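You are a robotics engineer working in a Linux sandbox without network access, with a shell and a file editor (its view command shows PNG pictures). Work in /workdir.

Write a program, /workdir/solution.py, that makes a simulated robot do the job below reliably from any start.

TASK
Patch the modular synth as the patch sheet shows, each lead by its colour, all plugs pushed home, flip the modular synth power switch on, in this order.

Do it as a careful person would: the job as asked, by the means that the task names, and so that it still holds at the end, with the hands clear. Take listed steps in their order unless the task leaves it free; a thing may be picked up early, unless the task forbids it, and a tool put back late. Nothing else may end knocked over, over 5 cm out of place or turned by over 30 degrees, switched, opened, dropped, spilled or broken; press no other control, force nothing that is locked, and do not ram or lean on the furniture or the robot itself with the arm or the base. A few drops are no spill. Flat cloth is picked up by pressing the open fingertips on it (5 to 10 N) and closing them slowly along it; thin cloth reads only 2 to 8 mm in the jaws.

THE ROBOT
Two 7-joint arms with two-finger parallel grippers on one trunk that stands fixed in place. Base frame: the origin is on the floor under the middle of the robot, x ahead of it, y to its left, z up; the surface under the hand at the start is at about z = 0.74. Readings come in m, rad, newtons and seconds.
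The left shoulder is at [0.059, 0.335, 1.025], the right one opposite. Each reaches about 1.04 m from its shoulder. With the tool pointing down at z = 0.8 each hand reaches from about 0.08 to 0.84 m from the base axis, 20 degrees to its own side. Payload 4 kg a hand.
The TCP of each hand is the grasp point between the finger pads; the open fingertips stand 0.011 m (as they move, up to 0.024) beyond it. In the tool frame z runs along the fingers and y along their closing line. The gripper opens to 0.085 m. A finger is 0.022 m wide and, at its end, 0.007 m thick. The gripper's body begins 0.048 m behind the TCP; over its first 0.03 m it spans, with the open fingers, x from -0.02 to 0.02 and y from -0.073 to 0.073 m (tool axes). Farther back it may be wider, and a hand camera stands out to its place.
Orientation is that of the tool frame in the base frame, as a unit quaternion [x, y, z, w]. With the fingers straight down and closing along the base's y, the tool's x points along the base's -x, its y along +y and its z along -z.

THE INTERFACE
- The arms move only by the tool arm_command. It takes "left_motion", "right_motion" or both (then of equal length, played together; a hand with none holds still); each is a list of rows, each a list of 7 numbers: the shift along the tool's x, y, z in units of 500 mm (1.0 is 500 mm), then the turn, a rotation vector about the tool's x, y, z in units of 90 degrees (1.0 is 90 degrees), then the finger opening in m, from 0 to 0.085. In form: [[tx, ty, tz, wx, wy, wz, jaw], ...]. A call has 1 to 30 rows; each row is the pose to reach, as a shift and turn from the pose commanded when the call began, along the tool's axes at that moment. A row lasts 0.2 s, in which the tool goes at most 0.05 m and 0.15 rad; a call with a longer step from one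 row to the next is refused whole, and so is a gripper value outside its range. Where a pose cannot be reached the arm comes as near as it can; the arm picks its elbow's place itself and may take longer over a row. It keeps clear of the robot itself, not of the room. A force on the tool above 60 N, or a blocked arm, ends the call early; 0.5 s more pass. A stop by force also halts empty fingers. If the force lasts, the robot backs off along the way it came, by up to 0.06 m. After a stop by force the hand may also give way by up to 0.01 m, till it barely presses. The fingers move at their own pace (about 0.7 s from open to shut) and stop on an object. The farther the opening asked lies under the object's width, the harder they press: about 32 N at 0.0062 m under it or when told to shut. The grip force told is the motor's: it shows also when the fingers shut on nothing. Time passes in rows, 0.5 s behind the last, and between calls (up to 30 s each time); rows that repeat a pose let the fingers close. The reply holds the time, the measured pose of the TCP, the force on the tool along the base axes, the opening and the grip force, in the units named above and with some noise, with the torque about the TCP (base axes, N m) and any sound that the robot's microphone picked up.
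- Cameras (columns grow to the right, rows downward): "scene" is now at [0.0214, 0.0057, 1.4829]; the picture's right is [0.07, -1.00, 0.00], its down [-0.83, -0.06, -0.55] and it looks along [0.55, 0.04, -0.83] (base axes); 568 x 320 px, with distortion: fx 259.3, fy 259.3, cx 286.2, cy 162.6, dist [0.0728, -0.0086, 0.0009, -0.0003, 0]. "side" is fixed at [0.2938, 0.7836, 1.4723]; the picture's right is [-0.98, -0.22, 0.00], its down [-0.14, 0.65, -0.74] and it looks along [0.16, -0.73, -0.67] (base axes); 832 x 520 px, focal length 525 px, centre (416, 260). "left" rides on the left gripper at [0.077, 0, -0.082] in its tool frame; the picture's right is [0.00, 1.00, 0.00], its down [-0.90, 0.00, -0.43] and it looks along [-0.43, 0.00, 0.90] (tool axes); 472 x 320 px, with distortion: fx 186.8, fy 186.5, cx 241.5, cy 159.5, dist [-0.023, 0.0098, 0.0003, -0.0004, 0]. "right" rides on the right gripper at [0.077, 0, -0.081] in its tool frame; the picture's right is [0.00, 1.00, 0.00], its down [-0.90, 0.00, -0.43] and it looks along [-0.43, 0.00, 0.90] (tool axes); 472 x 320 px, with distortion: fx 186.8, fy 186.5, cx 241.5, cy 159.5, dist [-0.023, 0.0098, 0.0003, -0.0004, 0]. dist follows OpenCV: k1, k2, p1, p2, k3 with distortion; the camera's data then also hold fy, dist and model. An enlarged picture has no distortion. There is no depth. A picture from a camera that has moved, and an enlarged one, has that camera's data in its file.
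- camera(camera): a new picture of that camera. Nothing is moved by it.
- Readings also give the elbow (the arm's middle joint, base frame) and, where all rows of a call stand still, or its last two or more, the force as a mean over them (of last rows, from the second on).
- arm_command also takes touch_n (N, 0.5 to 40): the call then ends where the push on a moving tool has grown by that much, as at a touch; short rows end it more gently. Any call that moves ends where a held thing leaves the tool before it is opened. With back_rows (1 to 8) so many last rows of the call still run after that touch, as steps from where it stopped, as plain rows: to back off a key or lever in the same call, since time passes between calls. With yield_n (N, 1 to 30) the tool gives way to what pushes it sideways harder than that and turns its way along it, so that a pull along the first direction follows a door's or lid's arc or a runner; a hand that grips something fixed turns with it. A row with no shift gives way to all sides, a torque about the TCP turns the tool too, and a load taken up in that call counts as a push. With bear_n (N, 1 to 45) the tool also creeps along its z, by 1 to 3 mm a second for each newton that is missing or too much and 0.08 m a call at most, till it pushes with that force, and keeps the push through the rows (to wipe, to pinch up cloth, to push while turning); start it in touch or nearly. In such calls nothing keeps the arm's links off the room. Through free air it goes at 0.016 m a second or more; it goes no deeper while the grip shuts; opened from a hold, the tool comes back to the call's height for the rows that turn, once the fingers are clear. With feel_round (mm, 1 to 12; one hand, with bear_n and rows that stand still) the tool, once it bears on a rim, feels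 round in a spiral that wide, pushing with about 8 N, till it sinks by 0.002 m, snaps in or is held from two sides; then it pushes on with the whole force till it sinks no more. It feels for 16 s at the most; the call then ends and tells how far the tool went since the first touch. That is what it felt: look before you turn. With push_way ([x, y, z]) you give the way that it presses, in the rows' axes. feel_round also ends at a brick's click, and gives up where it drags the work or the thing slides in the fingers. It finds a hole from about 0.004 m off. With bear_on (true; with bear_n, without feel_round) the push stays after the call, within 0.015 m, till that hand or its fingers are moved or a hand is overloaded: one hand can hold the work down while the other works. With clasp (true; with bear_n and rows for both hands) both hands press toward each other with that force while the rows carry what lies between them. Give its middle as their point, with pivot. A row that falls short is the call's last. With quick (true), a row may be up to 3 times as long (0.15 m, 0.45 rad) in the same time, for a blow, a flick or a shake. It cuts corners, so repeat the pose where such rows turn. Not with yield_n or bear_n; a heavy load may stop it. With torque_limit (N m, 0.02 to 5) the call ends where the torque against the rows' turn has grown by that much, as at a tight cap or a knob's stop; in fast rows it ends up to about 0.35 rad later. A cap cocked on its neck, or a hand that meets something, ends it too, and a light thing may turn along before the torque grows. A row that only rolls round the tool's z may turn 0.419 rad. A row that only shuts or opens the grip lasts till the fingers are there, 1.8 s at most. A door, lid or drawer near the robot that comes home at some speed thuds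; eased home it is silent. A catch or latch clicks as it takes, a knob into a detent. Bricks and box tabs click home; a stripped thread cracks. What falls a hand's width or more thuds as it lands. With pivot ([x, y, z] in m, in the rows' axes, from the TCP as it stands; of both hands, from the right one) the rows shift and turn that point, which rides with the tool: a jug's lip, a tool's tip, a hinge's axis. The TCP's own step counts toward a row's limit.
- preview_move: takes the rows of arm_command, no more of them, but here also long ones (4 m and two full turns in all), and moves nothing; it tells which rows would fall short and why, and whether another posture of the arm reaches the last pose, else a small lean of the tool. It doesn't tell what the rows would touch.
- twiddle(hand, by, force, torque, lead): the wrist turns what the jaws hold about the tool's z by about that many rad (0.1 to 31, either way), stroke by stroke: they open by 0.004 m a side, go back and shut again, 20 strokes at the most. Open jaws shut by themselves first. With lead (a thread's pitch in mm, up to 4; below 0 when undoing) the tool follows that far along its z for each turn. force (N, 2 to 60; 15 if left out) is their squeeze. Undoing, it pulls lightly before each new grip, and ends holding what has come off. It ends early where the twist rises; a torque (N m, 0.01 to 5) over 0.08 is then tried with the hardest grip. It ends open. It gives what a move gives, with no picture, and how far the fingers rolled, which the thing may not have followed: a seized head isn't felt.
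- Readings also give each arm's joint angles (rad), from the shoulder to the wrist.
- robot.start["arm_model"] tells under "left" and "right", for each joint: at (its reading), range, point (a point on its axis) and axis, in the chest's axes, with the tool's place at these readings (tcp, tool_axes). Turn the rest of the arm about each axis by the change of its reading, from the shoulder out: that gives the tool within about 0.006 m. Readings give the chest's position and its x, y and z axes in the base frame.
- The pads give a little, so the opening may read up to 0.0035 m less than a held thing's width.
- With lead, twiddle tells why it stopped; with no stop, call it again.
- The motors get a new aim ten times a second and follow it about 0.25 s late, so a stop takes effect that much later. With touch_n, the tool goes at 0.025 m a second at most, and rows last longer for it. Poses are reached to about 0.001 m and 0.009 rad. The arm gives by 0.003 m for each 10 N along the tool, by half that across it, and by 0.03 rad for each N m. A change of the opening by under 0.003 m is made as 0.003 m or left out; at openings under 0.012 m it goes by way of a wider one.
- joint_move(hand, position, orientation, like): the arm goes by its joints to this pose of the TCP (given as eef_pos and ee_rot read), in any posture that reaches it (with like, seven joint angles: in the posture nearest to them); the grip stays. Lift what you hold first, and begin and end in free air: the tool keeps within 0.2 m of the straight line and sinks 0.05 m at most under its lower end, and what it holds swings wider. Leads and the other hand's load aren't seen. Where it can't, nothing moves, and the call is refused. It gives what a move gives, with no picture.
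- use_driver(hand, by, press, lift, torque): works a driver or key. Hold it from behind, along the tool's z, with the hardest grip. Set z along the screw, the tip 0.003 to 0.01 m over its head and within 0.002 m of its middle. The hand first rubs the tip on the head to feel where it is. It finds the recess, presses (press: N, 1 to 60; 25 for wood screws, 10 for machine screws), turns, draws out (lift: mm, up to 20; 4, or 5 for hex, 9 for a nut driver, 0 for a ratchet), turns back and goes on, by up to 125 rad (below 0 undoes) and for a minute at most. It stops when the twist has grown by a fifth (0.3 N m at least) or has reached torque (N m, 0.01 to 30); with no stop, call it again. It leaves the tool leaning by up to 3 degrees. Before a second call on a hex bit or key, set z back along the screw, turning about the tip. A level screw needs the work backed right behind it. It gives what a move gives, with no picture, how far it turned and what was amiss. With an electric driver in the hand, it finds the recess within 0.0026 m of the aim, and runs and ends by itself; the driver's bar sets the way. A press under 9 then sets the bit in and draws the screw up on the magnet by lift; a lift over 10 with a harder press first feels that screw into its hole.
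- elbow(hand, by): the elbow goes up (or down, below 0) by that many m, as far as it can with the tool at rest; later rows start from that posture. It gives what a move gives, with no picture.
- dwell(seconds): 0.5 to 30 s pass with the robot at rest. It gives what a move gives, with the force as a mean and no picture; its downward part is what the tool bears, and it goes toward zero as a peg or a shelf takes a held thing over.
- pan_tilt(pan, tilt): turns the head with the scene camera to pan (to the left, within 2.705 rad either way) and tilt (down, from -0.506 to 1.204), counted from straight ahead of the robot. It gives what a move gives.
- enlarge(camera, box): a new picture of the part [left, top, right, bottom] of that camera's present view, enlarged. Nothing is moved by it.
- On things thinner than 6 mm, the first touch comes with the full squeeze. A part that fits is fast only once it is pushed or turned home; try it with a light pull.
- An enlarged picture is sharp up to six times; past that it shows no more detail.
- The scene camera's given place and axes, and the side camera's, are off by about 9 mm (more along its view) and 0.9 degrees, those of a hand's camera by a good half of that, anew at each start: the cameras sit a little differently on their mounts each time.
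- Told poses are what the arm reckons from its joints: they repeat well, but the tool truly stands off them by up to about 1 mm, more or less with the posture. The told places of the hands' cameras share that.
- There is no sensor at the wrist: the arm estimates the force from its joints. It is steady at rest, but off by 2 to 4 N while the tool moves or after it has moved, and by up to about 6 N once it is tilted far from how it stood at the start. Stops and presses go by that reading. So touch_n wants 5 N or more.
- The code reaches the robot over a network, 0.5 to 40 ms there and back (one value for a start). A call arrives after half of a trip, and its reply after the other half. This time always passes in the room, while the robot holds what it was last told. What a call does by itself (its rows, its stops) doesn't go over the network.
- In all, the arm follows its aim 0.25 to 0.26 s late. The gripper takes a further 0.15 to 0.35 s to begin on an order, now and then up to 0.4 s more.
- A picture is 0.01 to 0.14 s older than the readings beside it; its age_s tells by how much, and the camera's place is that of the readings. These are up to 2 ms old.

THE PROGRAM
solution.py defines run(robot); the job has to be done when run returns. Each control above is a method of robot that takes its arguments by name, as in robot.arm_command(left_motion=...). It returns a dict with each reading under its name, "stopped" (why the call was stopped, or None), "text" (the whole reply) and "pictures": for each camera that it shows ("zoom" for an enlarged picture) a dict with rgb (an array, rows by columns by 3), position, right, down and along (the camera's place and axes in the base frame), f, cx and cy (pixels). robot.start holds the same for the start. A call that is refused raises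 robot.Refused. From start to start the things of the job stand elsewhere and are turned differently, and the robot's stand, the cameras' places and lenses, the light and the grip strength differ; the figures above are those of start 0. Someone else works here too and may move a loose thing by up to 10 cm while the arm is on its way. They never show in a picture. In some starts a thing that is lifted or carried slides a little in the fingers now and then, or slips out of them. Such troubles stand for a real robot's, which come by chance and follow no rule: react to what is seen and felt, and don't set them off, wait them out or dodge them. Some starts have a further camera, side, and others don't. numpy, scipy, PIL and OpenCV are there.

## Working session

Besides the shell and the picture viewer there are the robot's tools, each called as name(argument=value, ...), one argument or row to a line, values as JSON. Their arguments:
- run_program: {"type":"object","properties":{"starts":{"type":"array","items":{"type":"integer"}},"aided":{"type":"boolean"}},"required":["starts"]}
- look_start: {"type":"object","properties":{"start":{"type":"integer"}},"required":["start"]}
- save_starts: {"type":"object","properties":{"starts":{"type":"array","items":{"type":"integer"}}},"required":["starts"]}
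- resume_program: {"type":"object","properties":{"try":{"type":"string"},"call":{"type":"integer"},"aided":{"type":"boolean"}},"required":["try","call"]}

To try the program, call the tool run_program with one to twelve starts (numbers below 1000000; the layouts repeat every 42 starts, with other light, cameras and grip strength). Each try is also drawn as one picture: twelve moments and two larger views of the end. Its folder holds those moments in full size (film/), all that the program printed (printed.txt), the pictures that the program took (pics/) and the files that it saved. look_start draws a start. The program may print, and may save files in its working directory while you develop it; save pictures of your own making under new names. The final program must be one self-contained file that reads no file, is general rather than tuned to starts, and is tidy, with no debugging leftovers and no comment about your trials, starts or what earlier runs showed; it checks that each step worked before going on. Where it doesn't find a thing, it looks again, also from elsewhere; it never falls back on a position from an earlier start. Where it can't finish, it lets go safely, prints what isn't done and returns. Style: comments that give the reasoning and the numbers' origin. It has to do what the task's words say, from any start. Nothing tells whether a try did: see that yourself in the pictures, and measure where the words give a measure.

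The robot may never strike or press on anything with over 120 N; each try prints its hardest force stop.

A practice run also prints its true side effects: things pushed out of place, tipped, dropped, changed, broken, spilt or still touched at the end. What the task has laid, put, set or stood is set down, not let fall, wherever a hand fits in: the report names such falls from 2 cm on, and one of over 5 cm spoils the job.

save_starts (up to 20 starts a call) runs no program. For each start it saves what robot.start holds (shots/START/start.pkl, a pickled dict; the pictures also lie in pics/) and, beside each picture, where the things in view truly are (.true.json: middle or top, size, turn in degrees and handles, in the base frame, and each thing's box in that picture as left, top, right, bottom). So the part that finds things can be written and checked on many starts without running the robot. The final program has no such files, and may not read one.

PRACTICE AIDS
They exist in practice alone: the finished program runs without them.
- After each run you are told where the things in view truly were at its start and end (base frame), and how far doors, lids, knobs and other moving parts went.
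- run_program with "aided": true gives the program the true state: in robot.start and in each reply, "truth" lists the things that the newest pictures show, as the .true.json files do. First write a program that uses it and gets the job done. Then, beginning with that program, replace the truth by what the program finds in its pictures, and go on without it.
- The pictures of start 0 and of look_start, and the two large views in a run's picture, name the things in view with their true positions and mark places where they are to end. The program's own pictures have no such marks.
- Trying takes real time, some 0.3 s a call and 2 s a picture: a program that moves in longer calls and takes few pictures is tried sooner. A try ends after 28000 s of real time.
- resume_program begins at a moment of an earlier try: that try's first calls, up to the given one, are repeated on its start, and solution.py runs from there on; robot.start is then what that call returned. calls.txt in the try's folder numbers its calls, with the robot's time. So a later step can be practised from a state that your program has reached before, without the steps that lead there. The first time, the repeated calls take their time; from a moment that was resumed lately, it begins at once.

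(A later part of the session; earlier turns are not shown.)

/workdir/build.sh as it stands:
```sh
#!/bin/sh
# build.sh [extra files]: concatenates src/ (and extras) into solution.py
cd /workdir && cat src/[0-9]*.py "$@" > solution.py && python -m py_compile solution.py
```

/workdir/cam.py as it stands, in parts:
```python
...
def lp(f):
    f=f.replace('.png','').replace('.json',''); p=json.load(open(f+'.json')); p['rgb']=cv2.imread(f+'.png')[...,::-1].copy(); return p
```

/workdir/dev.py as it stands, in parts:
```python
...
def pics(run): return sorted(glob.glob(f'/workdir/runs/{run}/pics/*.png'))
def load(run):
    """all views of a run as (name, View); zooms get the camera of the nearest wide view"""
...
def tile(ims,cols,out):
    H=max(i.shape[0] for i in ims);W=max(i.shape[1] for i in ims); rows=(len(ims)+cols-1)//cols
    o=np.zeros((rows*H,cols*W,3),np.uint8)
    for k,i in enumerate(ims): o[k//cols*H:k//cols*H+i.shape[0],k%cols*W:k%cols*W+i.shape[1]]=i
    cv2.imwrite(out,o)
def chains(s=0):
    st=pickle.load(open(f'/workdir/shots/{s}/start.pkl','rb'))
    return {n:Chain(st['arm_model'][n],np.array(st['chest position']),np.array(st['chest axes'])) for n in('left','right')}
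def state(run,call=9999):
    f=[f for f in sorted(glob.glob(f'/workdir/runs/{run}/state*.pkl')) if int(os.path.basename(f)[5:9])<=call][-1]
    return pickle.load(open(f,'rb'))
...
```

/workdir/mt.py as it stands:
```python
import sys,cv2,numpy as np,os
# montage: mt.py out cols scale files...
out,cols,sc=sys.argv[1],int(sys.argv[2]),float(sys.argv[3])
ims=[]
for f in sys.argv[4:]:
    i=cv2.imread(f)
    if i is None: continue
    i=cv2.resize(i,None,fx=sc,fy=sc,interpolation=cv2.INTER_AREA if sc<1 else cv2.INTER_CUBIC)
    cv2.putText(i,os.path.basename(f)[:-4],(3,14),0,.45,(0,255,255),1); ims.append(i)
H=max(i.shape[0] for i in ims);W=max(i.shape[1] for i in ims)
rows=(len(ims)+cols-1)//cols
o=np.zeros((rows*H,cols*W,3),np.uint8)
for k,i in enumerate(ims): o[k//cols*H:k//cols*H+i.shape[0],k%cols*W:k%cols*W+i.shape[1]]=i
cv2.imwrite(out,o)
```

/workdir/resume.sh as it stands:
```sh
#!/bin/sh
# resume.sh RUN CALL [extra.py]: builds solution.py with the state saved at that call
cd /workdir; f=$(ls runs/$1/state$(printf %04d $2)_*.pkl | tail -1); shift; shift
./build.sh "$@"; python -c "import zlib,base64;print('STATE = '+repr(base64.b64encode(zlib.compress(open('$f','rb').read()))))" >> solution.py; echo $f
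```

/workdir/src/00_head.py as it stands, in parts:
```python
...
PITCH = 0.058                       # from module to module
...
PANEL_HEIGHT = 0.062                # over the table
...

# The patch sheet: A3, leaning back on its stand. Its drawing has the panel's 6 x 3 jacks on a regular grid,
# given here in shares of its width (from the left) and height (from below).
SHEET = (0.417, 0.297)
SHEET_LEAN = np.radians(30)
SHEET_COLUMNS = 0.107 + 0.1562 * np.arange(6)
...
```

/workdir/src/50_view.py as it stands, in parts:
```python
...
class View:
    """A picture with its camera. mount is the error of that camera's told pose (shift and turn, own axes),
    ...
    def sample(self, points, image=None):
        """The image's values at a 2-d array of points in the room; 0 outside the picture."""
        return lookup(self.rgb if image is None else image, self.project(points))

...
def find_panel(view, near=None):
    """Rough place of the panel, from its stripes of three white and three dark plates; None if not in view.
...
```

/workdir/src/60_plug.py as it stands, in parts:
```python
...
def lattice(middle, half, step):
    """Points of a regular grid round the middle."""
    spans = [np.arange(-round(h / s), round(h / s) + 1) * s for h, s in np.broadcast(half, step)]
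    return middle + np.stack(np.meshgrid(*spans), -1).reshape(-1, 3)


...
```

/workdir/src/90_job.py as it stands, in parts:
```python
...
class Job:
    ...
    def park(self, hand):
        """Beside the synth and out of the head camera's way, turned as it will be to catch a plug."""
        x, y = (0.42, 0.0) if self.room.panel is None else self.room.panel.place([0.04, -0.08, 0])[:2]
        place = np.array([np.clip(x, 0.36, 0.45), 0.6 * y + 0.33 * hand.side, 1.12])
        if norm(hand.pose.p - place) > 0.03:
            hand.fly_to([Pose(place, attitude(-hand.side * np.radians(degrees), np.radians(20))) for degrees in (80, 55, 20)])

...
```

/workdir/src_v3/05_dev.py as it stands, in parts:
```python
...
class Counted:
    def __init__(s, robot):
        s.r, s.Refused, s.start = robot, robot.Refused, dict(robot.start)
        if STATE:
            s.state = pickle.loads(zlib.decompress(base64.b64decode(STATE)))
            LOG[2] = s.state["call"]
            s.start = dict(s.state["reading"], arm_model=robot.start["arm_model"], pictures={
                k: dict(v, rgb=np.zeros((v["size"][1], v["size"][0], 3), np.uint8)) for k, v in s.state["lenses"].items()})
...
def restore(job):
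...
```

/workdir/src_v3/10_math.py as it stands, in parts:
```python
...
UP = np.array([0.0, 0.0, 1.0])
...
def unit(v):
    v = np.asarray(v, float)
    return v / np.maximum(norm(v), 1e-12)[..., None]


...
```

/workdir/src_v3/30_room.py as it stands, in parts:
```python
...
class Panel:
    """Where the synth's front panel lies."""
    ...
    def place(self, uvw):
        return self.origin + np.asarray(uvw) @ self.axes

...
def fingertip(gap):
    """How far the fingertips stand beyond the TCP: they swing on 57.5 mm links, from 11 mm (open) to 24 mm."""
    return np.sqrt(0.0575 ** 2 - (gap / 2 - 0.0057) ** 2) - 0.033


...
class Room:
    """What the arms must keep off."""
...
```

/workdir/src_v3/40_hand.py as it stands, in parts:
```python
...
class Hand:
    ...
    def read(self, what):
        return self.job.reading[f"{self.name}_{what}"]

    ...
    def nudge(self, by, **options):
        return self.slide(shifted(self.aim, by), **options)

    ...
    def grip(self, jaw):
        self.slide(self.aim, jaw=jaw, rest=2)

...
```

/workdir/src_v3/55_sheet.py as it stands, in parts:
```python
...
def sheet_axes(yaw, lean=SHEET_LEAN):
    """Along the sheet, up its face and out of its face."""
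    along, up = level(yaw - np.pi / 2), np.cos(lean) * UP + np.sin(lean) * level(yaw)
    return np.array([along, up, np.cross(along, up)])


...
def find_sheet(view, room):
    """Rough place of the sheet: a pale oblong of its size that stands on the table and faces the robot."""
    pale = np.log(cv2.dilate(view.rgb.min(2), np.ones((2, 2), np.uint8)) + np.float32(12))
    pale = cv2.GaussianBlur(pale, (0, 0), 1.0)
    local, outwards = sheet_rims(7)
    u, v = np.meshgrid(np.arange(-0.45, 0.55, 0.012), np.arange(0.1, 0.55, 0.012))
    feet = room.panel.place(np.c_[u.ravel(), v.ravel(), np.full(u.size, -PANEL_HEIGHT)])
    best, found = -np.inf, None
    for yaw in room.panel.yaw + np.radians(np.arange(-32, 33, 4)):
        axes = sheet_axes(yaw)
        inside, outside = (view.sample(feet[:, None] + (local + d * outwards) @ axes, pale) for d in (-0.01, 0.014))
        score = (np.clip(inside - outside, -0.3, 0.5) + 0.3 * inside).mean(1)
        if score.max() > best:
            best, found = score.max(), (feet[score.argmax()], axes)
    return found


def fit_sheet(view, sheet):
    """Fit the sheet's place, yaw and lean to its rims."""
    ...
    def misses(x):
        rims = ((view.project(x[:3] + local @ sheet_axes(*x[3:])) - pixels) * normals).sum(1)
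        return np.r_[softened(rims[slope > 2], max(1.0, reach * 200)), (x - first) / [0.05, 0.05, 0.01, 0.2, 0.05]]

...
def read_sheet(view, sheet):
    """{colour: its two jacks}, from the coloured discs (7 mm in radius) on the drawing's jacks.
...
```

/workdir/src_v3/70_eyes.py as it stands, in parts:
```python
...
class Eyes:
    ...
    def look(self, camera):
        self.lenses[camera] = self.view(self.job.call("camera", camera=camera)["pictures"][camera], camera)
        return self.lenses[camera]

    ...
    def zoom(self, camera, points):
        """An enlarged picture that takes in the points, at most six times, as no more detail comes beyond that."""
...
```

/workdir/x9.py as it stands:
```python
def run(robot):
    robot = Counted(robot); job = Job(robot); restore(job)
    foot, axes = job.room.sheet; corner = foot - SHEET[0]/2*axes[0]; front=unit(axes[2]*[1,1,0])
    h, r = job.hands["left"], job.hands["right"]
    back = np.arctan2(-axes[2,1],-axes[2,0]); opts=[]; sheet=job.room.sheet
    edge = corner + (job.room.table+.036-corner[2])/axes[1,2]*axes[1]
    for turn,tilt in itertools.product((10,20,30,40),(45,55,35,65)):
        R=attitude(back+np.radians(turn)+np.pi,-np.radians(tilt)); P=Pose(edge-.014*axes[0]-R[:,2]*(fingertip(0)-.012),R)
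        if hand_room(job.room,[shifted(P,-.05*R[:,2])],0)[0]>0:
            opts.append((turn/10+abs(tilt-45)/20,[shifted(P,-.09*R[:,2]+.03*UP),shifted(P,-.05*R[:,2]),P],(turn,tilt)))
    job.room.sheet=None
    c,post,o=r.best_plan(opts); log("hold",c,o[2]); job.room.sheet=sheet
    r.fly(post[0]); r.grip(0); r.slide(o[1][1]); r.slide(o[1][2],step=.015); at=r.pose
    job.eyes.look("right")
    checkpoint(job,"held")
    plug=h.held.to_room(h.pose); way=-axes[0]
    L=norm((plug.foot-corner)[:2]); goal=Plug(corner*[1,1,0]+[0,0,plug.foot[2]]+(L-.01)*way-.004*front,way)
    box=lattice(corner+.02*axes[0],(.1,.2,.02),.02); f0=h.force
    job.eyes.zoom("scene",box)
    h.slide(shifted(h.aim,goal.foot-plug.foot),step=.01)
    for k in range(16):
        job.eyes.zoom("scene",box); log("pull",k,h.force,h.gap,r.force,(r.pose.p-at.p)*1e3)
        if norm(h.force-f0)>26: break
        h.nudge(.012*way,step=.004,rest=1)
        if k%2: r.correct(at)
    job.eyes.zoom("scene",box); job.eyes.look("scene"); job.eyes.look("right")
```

View /workdir/v/a.png

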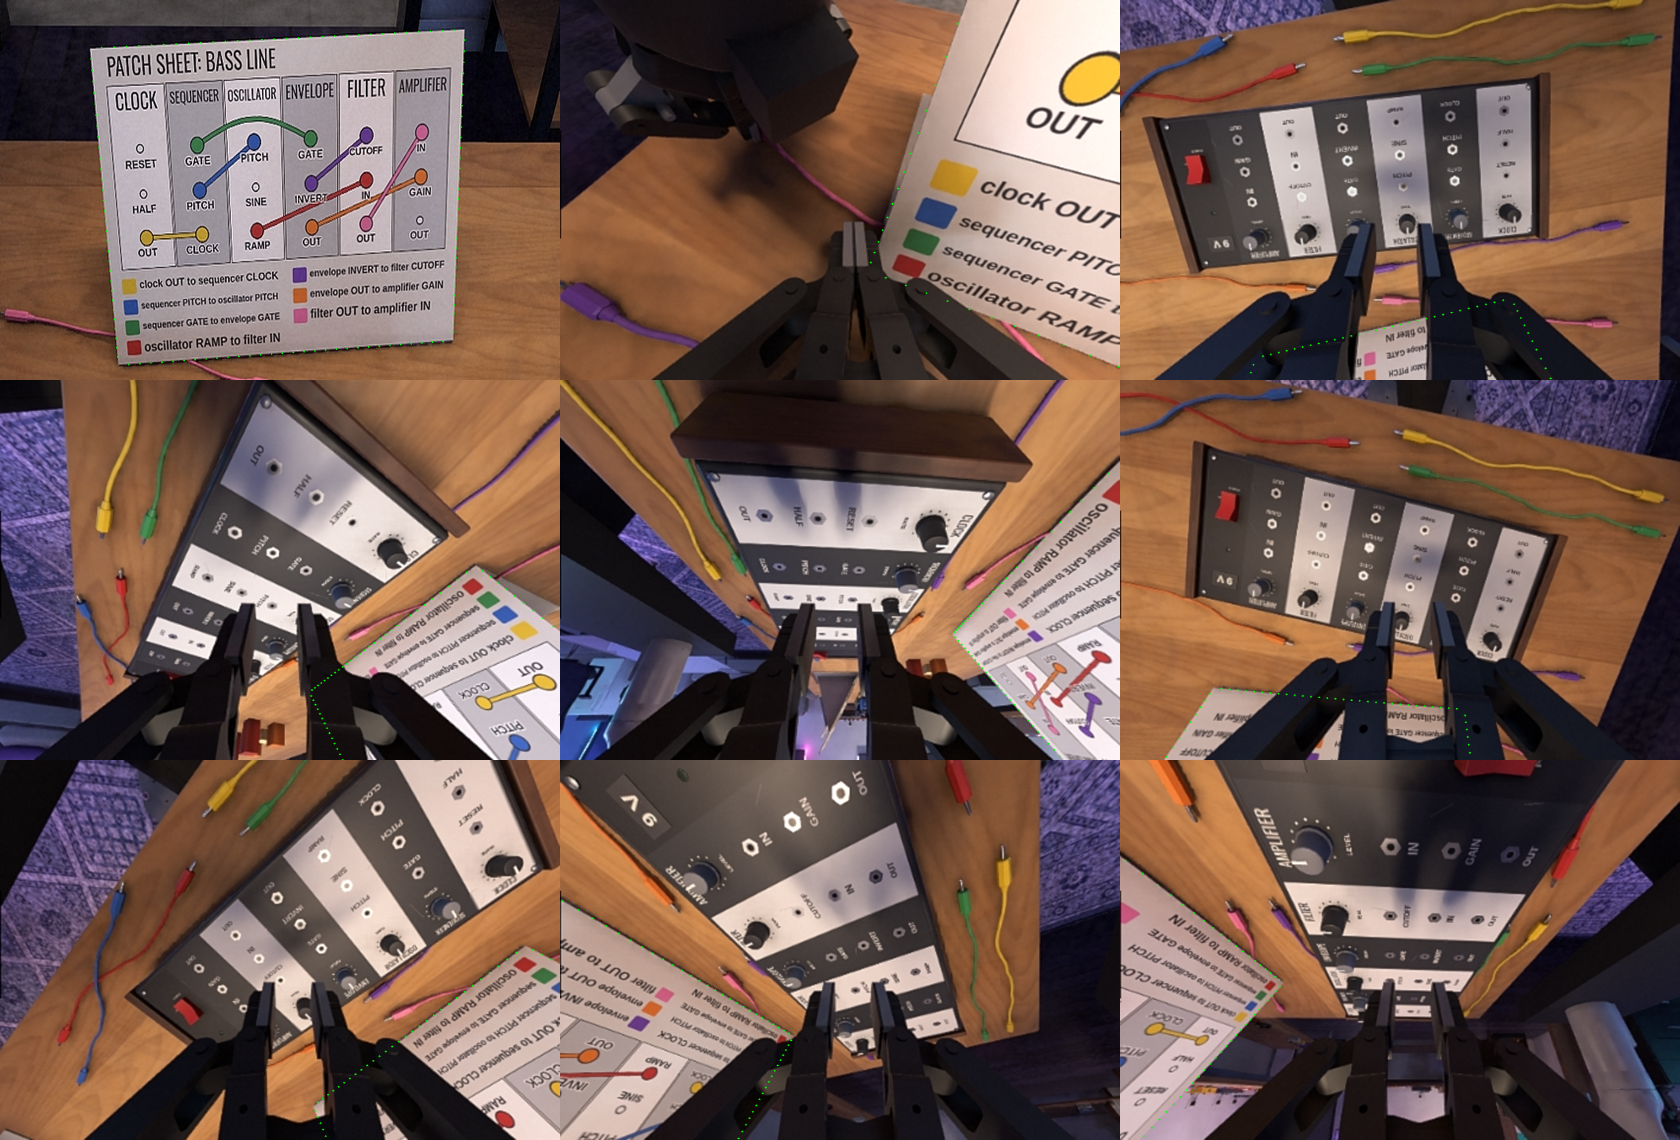

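```bash
cd /workdir && export OMP_NUM_THREADS=1 && python - <<'E'
s=open('src/00_head.py').read()
s=s.replace('SHEET = (0.417, 0.297)\n','SHEET = (0.42, 0.30)\nSHEET_FOOT = 0.005      # its lower edge over the table\n').replace("The patch sheet: A3, leaning","The patch sheet: about A3, leaning")
open('src/00_head.py','w').write(s)
s=open('src/55_sheet.py').read()
s=s.replace("np.full(u.size, -PANEL_HEIGHT)","np.full(u.size, SHEET_FOOT - PANEL_HEIGHT)").replace("[0.05, 0.05, 0.01, 0.2, 0.05]","[0.05, 0.05, 0.0005, 0.2, 0.05]")
open('src/55_sheet.py','w').write(s)
E
cat > t43.py <<'E'
from dev import *
for run in ('025_start23','025_start8'):
    st=pickle.load(open(f'runs/{run}/state0038_prepared.pkl','rb')); room=Room(); room.panel=Panel(*st['panel'])
    F=pics(run); F=[f for f in F if 'zoom' in f]; S=[f for f in pics(run) if 'scene' in f]
    v=View(lp(F[1]),'scene',st['mounts']['scene'],st['whites']['scene']); w=View(lp(S[3]),'scene',st['mounts']['scene'],st['whites']['scene'])
    sh=fit_sheet(v,find_sheet(w,room)); print(sh[0],np.degrees(np.arccos(sh[1][1,2])),np.arctan2(sh[1][0,0],-sh[1][0,1]),read_sheet(v,sh))
    sh=fit_sheet(w,find_sheet(w,room)); print(sh[0],np.degrees(np.arccos(sh[1][1,2])),np.arctan2(sh[1][0,0],-sh[1][0,1]))
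E
python t43.py
python - <<'E'
s=open('/workdir/x9.py').read()
s=s.replace("    foot, axes = job.room.sheet; corner","    v=job.eyes.look('scene'); job.room.sheet=(np.array([0.7521,-0.0298,0.7443]),sheet_axes(.0887))\n    foot, axes = job.room.sheet; corner")
s=s.replace("(fingertip(0)-.012)","(fingertip(0)-.014)")
open('/workdir/x9.py','w').write(s)
E
./resume.sh 025_start23 57 x9.py
```

```text
[ 0.7519 -0.0296  0.7452] 28.911583633200802 0.08946760896629585 {'yellow': [(0, 2), (1, 2)], 'green': [(1, 0), (3, 0)], 'blue': [(1, 1), (2, 0)], 'red': [(2, 2), (4, 1)], 'purple': [(3, 1), (4, 0)], 'orange': [(3, 2), (5, 1)], 'pink': [(4, 2), (5, 0)]}
[ 0.7528 -0.0299  0.7445] 28.352576286979463 0.08988500016377682
[ 0.7686 -0.1018  0.7453] 29.191429311060073 0.21106806629689895 {'yellow': [(0, 2), (1, 2)], 'green': [(1, 0), (3, 0)], 'blue': [(1, 1), (2, 0)], 'red': [(2, 2), (4, 1)], 'purple': [(3, 1), (4, 0)], 'orange': [(3, 2), (5, 1)], 'pink': [(4, 2), (5, 0)]}
[ 0.7685 -0.101   0.7447] 28.67993191525638 0.20667708156634265
runs/025_start23/state0057_gripped.pkl
```

resume_program(
  try="025_start23",
  call=57,
)

```text
start 23: the program ran to its end; ended at 136 s after 53 calls; force stops 0; side effects: ms pink a is still touched; ms sheet is still touched; picture: runs/030_start23/film.png
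truly, at the start (base frame, m): yellow patch lead middle [0.345, 0.187, 0.743]; yellow plug middle [0.354, 0.361, 0.746], turned -7.0 degrees; yellow plug middle [0.337, 0.014, 0.746], turned -7.0 degrees; blue patch lead middle [0.372, -0.314, 0.744]; blue plug middle [0.315, -0.151, 0.746], turned -78.0 degrees; blue plug middle [0.429, -0.478, 0.746], turned 14.0 degrees; green patch lead middle [0.389, 0.202, 0.743]; green plug middle [0.4, 0.376, 0.746], turned -8.0 degrees; green plug middle [0.378, 0.028, 0.746], turned -7.0 degrees; red patch lead middle [0.362, -0.242, 0.743]; red plug middle [0.36, -0.07, 0.746], turned 1.0 degrees; red plug middle [0.365, -0.414, 0.746], turned 4.0 degrees; purple patch lead middle [0.645, 0.165, 0.743]; purple plug middle [0.641, 0.338, 0.746], turned -2.0 degrees; purple plug middle [0.65, -0.01, 0.746], turned -3.0 degrees; orange patch lead middle [0.623, -0.303, 0.743]
truly, at the end (base frame, m): yellow patch lead middle [0.345, 0.187, 0.743]; yellow plug middle [0.354, 0.361, 0.746], turned -7.0 degrees; yellow plug middle [0.337, 0.014, 0.746], turned -7.0 degrees; blue patch lead middle [0.372, -0.314, 0.744]; blue plug middle [0.315, -0.151, 0.746], turned -78.0 degrees; blue plug middle [0.429, -0.478, 0.746], turned 14.0 degrees; green patch lead middle [0.389, 0.202, 0.743]; green plug middle [0.4, 0.376, 0.746], turned -8.0 degrees; green plug middle [0.378, 0.028, 0.746], turned -7.0 degrees; red patch lead middle [0.362, -0.242, 0.743]; red plug middle [0.36, -0.07, 0.746], turned 1.0 degrees; red plug middle [0.365, -0.414, 0.746], turned 4.0 degrees; purple patch lead middle [0.645, 0.165, 0.743]; purple plug middle [0.641, 0.338, 0.746], turned -2.0 degrees; purple plug middle [0.65, -0.01, 0.746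], turned -3.0 degrees; orange patch lead middle [0.623, -0.303, 0.743]
```

```bash
cd /workdir && cat runs/030_start23/log.txt && F=$(ls runs/030_start23/pics/*zoom.png | sed -n '1p;3p;5p;7p;9p;11p;13p;15p;18p') && python mt.py v/a.png 4 0.72 $F $(ls runs/030_start23/pics/*right.png | tail -2) $(ls runs/030_start23/pics/*scene.png | tail -1)
```

```text
[93s c58 f0] hold 3.3727 (20, 55)
[107s c68 f0] pull 0 [-0.8 -3.5 -2.1] 0.0112 [-1.2  2.  -1.4] [-1.6  2.8  0.7]
[108s c70 f0] pull 1 [-0.2 -6.6 -2.5] 0.0112 [-0.3  5.9 -1.4] [-4.3  7.3  1.2]
[110s c73 f0] pull 2 [  1.4 -13.6  -2.4] 0.0112 [-1.1 13.8  1.1] [-1.8  3.8  0.9]
[112s c75 f0] pull 3 [  3.3 -17.4  -1.9] 0.0112 [-1.8 16.7  0.2] [-3.1  6.7  1.8]
[114s c78 f0] pull 4 [ 0.5 -8.6 -0.8] 0.0112 [-2.6 10.2 -1. ] [ 3.7 -5.9  0.5]
[115s c80 f0] pull 5 [  1.1 -13.7  -1.3] 0.0112 [-2.8 13.3 -0.6] [ 1.6 -2.7  0.5]
[118s c83 f0] pull 6 [-0.2 -9.6 -0.5] 0.0112 [-1.4  9.7 -0.5] [ 1.1 -2.2 -0.2]
[119s c85 f0] pull 7 [  1.6 -14.1  -2.2] 0.0112 [-1.3 11.6 -0.9] [-1.5  3.1  0.2]
[121s c88 f0] pull 8 [  1.  -17.5  -2.6] 0.0112 [-1.  17.7 -0.8] [-0.5  1.1 -0.1]
[122s c90 f0] pull 9 [  1.7 -19.5  -2.4] 0.0112 [-2.2 20.4 -1.3] [-1.8  3.2  0.4]
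[124s c93 f0] pull 10 [  1.  -19.1  -1.5] 0.0115 [-3.7 20.4  0.1] [ 0.4 -0.7  0. ]
[126s c95 f0] pull 11 [  3.3 -25.3  -1.5] 0.0115 [-2.9 23.5 -1.7] [-1.4  2.9  0.8]
[128s c97 f0] STOPPED stopped in row 1 (right hand): the arm was blocked (hand on something outside); the commanded pose is now the measured one
[128s c98 f0] pull 12 [-1.4 -4.8  0.3] 0.0112 [-0.6  2.6 -2.4] [-4.4  8.7  1.6]
[130s c100 f0] pull 13 [ -0.3 -10.6  -1. ] 0.0112 [-0.3  9.1 -2.2] [-7.5 14.2  3. ]
[132s c103 f0] pull 14 [  1.  -19.9  -0.5] 0.0112 [-1.1 21.9  0.2] [-4.7  9.2  2.4]
[133s c105 f0] pull 15 [  1.8 -25.6  -0.6] 0.0112 [-2.2 22.8  0.2] [-6.  13.1  2.9]
[136s c107 f0] STOPPED stopped in row 2 (right hand): the arm was blocked (hand on something outside); the commanded pose is now the measured one
```

View /workdir/v/a.png

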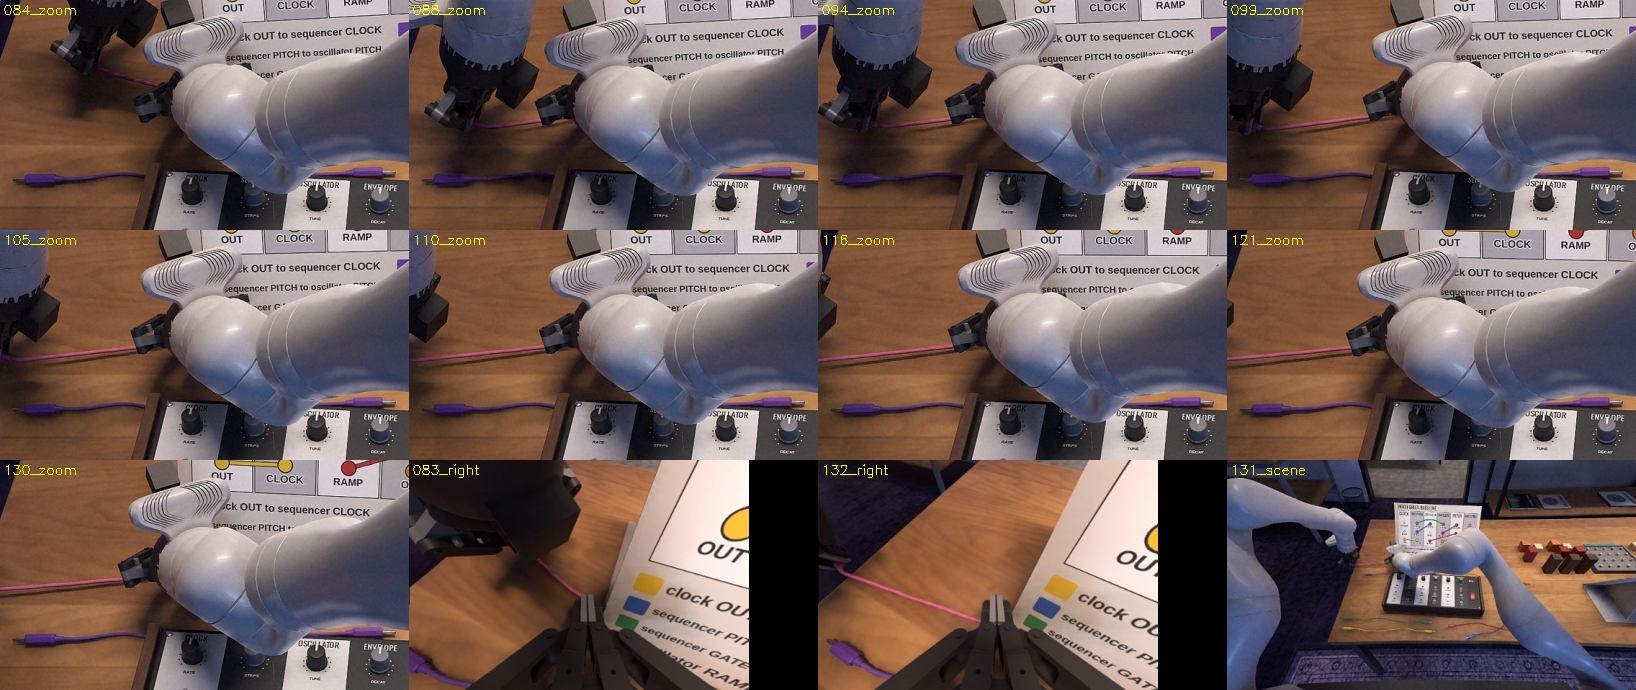

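```bash
cd /workdir && ls runs/030_start23/film/ && python -c "
from PIL import Image
import glob
for f in sorted(glob.glob('runs/030_start23/film/*')): print(f,Image.open(f).size)
print(Image.open('runs/030_start23/film.png').size)"
```

```text
00_92s.png
01_93s.png
02_98s.png
03_98s.png
04_105s.png
05_111s.png
06_117s.png
07_124s.png
08_131s.png
09_131s.png
10_136s.png
11_136s.png
runs/030_start23/film/00_92s.png (640, 400)
runs/030_start23/film/01_93s.png (640, 400)
runs/030_start23/film/02_98s.png (640, 400)
runs/030_start23/film/03_98s.png (640, 400)
runs/030_start23/film/04_105s.png (640, 400)
runs/030_start23/film/05_111s.png (640, 400)
runs/030_start23/film/06_117s.png (640, 400)
runs/030_start23/film/07_124s.png (640, 400)
runs/030_start23/film/08_131s.png (640, 400)
runs/030_start23/film/09_131s.png (640, 400)
runs/030_start23/film/10_136s.png (640, 400)
runs/030_start23/film/11_136s.png (640, 400)
(1280, 1000)
```

View /workdir/runs/030_start23/film.png

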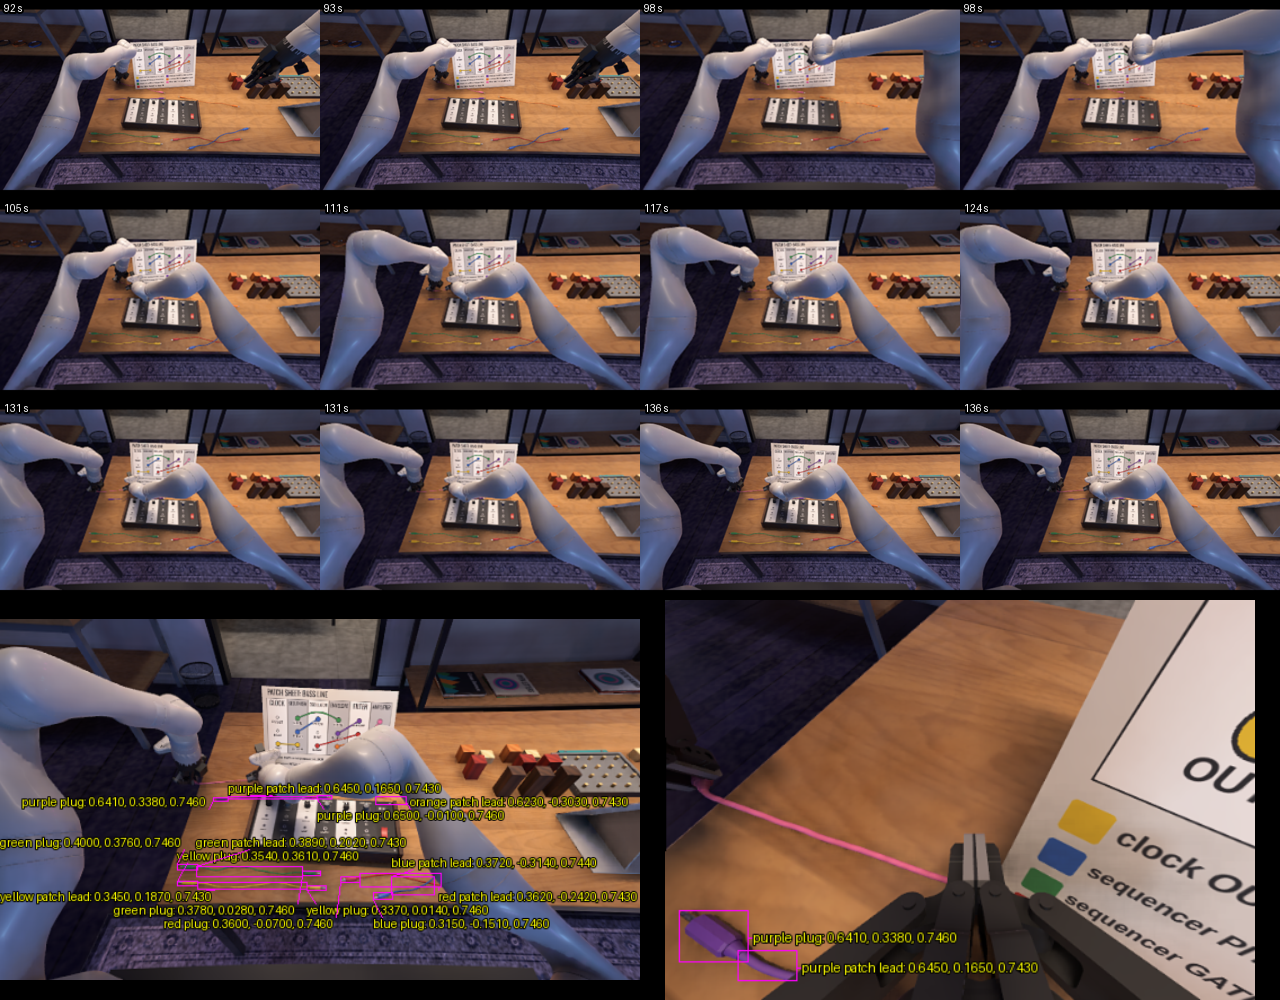

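```bash
cd /workdir && cat > x10.py <<'E'
def run(robot):
    robot = Counted(robot); job = Job(robot); restore(job)
    job.eyes.look("scene")
    h, r = job.hands["left"], job.hands["right"]; h.aim=h.pose; r.aim=r.pose
    foot, axes = job.room.sheet; corner = foot - SHEET[0]/2*axes[0]; front=unit(axes[2]*[1,1,0])
    h.nudge(.03*axes[0],step=.01); r.nudge(-.01*axes[0]); r.nudge(-.08*r.aim.R[:,2]+.02*UP); r.grip(.06)
    job.eyes.look("right"); job.eyes.zoom("right",lattice(corner+.04*axes[0],(.04,.08,.01),.01))
    r.nudge(.12*UP); job.park(r)
    job.eyes.zoom("scene",lattice(corner+.04*axes[0],(.04,.1,.01),.01)); job.eyes.look("scene")
E
ls runs/030_start23/*.pkl; tail -3 runs/030_start23/calls.txt | cut -c1-200; ./resume.sh 030_start23 107 x10.py
```

```text
runs/030_start23/state0065_held.pkl
108 136.2 s enlarge
109 136.2 s camera
110 136.2 s camera
ls: cannot access 'runs/030_start23/state0107_*.pkl': No such file or directory
Traceback (most recent call last):
  File "<string>", line 1, in <module>
    import zlib,base64;print('STATE = '+repr(base64.b64encode(zlib.compress(open('','rb').read()))))
                                                                            ~~~~^^^^^^^^^
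FileNotFoundError: [Errno 2] No such file or directory: ''
```

resume_program(
  try="030_start23",
  call=107,
)

```text
start 23: the program crashed; ended at 136 s after 0 calls; force stops 0; side effects: ms pink a is still touched; ms sheet is still touched; picture: runs/031_start23/film.png
truly, at the start (base frame, m): yellow patch lead middle [0.345, 0.187, 0.743]; yellow plug middle [0.354, 0.361, 0.746], turned -7.0 degrees; yellow plug middle [0.337, 0.014, 0.746], turned -7.0 degrees; blue patch lead middle [0.372, -0.314, 0.744]; blue plug middle [0.315, -0.151, 0.746], turned -78.0 degrees; blue plug middle [0.429, -0.478, 0.746], turned 14.0 degrees; green patch lead middle [0.389, 0.202, 0.743]; green plug middle [0.4, 0.376, 0.746], turned -8.0 degrees; green plug middle [0.378, 0.028, 0.746], turned -7.0 degrees; red patch lead middle [0.362, -0.242, 0.743]; red plug middle [0.36, -0.07, 0.746], turned 1.0 degrees; red plug middle [0.365, -0.414, 0.746], turned 4.0 degrees; purple patch lead middle [0.645, 0.165, 0.743]; purple plug middle [0.641, 0.338, 0.746], turned -2.0 degrees; purple plug middle [0.65, -0.01, 0.746], turned -3.0 degrees; orange patch lead middle [0.623, -0.303, 0.743]
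truly, at the end (base frame, m): yellow patch lead middle [0.345, 0.187, 0.743]; yellow plug middle [0.354, 0.361, 0.746], turned -7.0 degrees; yellow plug middle [0.337, 0.014, 0.746], turned -7.0 degrees; blue patch lead middle [0.372, -0.314, 0.744]; blue plug middle [0.315, -0.151, 0.746], turned -78.0 degrees; blue plug middle [0.429, -0.478, 0.746], turned 14.0 degrees; green patch lead middle [0.389, 0.202, 0.743]; green plug middle [0.4, 0.376, 0.746], turned -8.0 degrees; green plug middle [0.378, 0.028, 0.746], turned -7.0 degrees; red patch lead middle [0.362, -0.242, 0.743]; red plug middle [0.36, -0.07, 0.746], turned 1.0 degrees; red plug middle [0.365, -0.414, 0.746], turned 4.0 degrees; purple patch lead middle [0.645, 0.165, 0.743]; purple plug middle [0.641, 0.338, 0.746], turned -2.0 degrees; purple plug middle [0.65, -0.01, 0.746], turned -3.0 degrees; orange patch lead middle [0.623, -0.303, 0.743]
Traceback (most recent call last):
  File "solution.py", line 2157, in run
    robot = Counted(robot); job = Job(robot); restore(job)
                                  ~~~^^^^^^^
  File "solution.py", line 2001, in __init__
  File "solution.py", line 1128, in __init__
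    self.lenses = {name: View(job.robot.start["pictures"][name], name, np.zeros(6)) for name in self.mounts}
                              ~~~~~~~~~~~~~~~~~~~~~~~~~~~^^^^^^
KeyError: 'scene'
```

```bash
cd /workdir && cat resume.sh build.sh && python - <<'E'
s=open('src/05_dev.py').read()
s=s.replace('''s.start = dict(s.state["reading"], arm_model=robot.start["arm_model"], pictures={''','''s.start = dict({**s.state["reading"], **robot.start}, pictures={''')
open('src/05_dev.py','w').write(s)
E
grep -n "s.start = " src/05_dev.py
```

```text
#!/bin/sh
# resume.sh RUN CALL [extra.py]: builds solution.py with the state saved at that call
cd /workdir; f=$(ls runs/$1/state$(printf %04d $2)_*.pkl | tail -1); shift; shift
./build.sh "$@"; python -c "import zlib,base64;print('STATE = '+repr(base64.b64encode(zlib.compress(open('$f','rb').read()))))" >> solution.py; echo $f
#!/bin/sh
# build.sh [extra files]: concatenates src/ (and extras) into solution.py
cd /workdir && cat src/[0-9]*.py "$@" > solution.py && python -m py_compile solution.py
21:        s.r, s.Refused, s.start = robot, robot.Refused, dict(robot.start)
25:            s.start = dict({**s.state["reading"], **robot.start}, pictures={
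```

```bash
cd /workdir && cat > resume.sh <<'E'
#!/bin/sh
# resume.sh RUN CALL [extra.py]: builds solution.py with the state last saved at or before that call
cd /workdir; f=$(ls runs/$1/state*.pkl | awk -F'state' -v c=$2 'substr($2,1,4)+0<=c' | tail -1); c=$2; shift; shift
./build.sh "$@"; python -c "import zlib,base64,pickle;s=pickle.load(open('$f','rb'));s['call']=$c;print('STATE = '+repr(base64.b64encode(zlib.compress(pickle.dumps(s)))))" >> solution.py; echo $f
E
./resume.sh 030_start23 107 x10.py
```

```text
runs/030_start23/state0065_held.pkl
```

resume_program(
  try="030_start23",
  call=107,
)

```text
start 23: the program ran to its end; ended at 148 s after 12 calls; force stops 0; side effects: ms pink a is still touched; picture: runs/032_start23/film.png
truly, at the start (base frame, m): yellow patch lead middle [0.345, 0.187, 0.743]; yellow plug middle [0.354, 0.361, 0.746], turned -7.0 degrees; yellow plug middle [0.337, 0.014, 0.746], turned -7.0 degrees; blue patch lead middle [0.372, -0.314, 0.744]; blue plug middle [0.315, -0.151, 0.746], turned -78.0 degrees; blue plug middle [0.429, -0.478, 0.746], turned 14.0 degrees; green patch lead middle [0.389, 0.202, 0.743]; green plug middle [0.4, 0.376, 0.746], turned -8.0 degrees; green plug middle [0.378, 0.028, 0.746], turned -7.0 degrees; red patch lead middle [0.362, -0.242, 0.743]; red plug middle [0.36, -0.07, 0.746], turned 1.0 degrees; red plug middle [0.365, -0.414, 0.746], turned 4.0 degrees; purple patch lead middle [0.645, 0.165, 0.743]; purple plug middle [0.641, 0.338, 0.746], turned -2.0 degrees; purple plug middle [0.65, -0.01, 0.746], turned -3.0 degrees; orange patch lead middle [0.623, -0.303, 0.743]
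truly, at the end (base frame, m): yellow patch lead middle [0.345, 0.187, 0.743]; yellow plug middle [0.354, 0.361, 0.746], turned -7.0 degrees; yellow plug middle [0.337, 0.014, 0.746], turned -7.0 degrees; blue patch lead middle [0.372, -0.314, 0.744]; blue plug middle [0.315, -0.151, 0.746], turned -78.0 degrees; blue plug middle [0.429, -0.478, 0.746], turned 14.0 degrees; green patch lead middle [0.389, 0.202, 0.743]; green plug middle [0.4, 0.376, 0.746], turned -8.0 degrees; green plug middle [0.378, 0.028, 0.746], turned -7.0 degrees; red patch lead middle [0.362, -0.242, 0.743]; red plug middle [0.36, -0.07, 0.746], turned 1.0 degrees; red plug middle [0.365, -0.414, 0.746], turned 4.0 degrees; purple patch lead middle [0.645, 0.165, 0.743]; purple plug middle [0.641, 0.338, 0.746], turned -2.0 degrees; purple plug middle [0.65, -0.01, 0.746], turned -3.0 degrees; orange patch lead middle [0.623, -0.303, 0.743]
```

```bash
cd /workdir && cat runs/032_start23/log.txt; ls runs/032_start23/pics/*.png | tail -5; python mt.py v/a.png 2 1.4 $(ls runs/032_start23/pics/*.png | tail -4)
```

```text
runs/032_start23/pics/132_scene.png
runs/032_start23/pics/137_right.png
runs/032_start23/pics/138_zoom.png
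runs/032_start23/pics/143_zoom.png
runs/032_start23/pics/144_scene.pngcat: runs/032_start23/log.txt: No such file or directory
```

View /workdir/v/a.png

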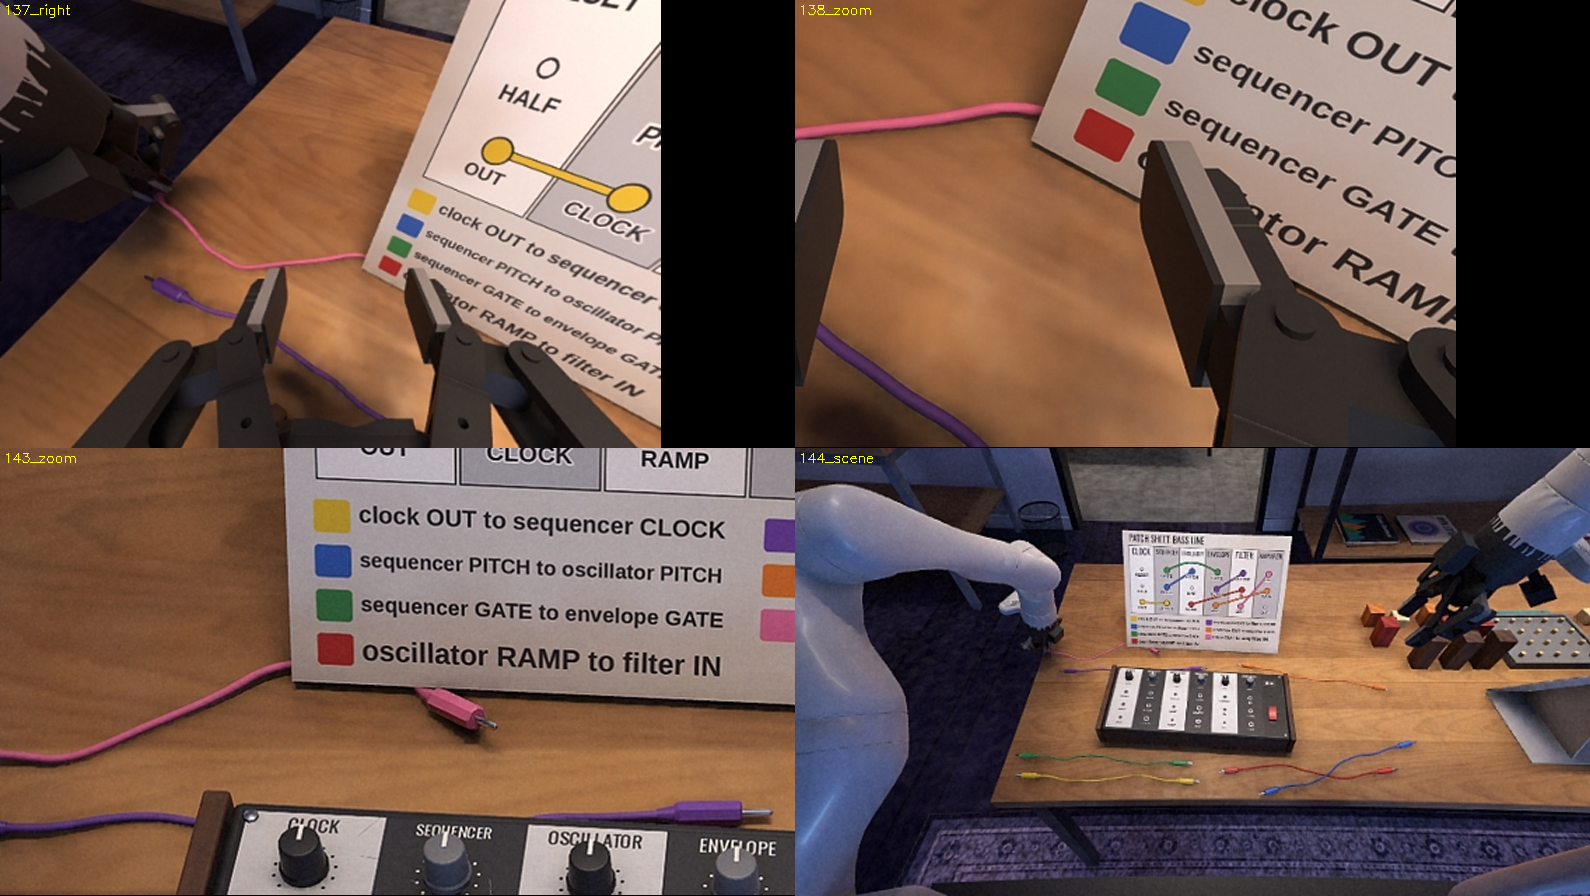

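```bash
cd /workdir && export OMP_NUM_THREADS=1 && cat > t44.py <<'E'
from dev import *
import multiprocessing as mp
def job(s):
    st=pickle.load(open(f'shots/{s}/start.pkl','rb'))
    v=View(st['pictures']['scene'],'scene',np.zeros(6)); room=Room(); P=room.panel=find_panel(v)
    pts=P.place([[(c * PITCH + u, w, 0) for u in (-0.022, 0.022) for w in np.linspace(-0.07, 0.07, 15)] for c in (-2, 0, 2)])
    v.white=np.median(v.sample(pts).reshape(-1,3),0).astype(np.float32)
    foot,axes=fit_sheet(v,find_sheet(v,room))
    g=np.stack(np.meshgrid(np.arange(-.45,.35,.001),np.arange(.17,-.17,-.001)),-1)
    front=unit(axes[2]*[1,1,0]); pts=foot*[1,1,0]+[0,0,room.table+.003]+g[...,:1]*axes[0]-g[...,1:]*front
    im=v.sample(pts)[...,::-1].copy()
    for k in range(0,13,2): cv2.line(im,(240+10*k,150),(240+10*k,160),(0,255,0),1)
    cv2.putText(im,f"{s} corner {np.round((foot-.21*axes[0])[:2],2)} right {np.round((foot+.21*axes[0])[:2],2)}",(5,20),0,.6,(255,255,255),2)
    return im
with mp.Pool(2) as Q: tile(Q.map(job,(3,8,19,23,38,35,11,27)),2,'v/a.png')
E
python t44.py
```

```text
(no output)
```

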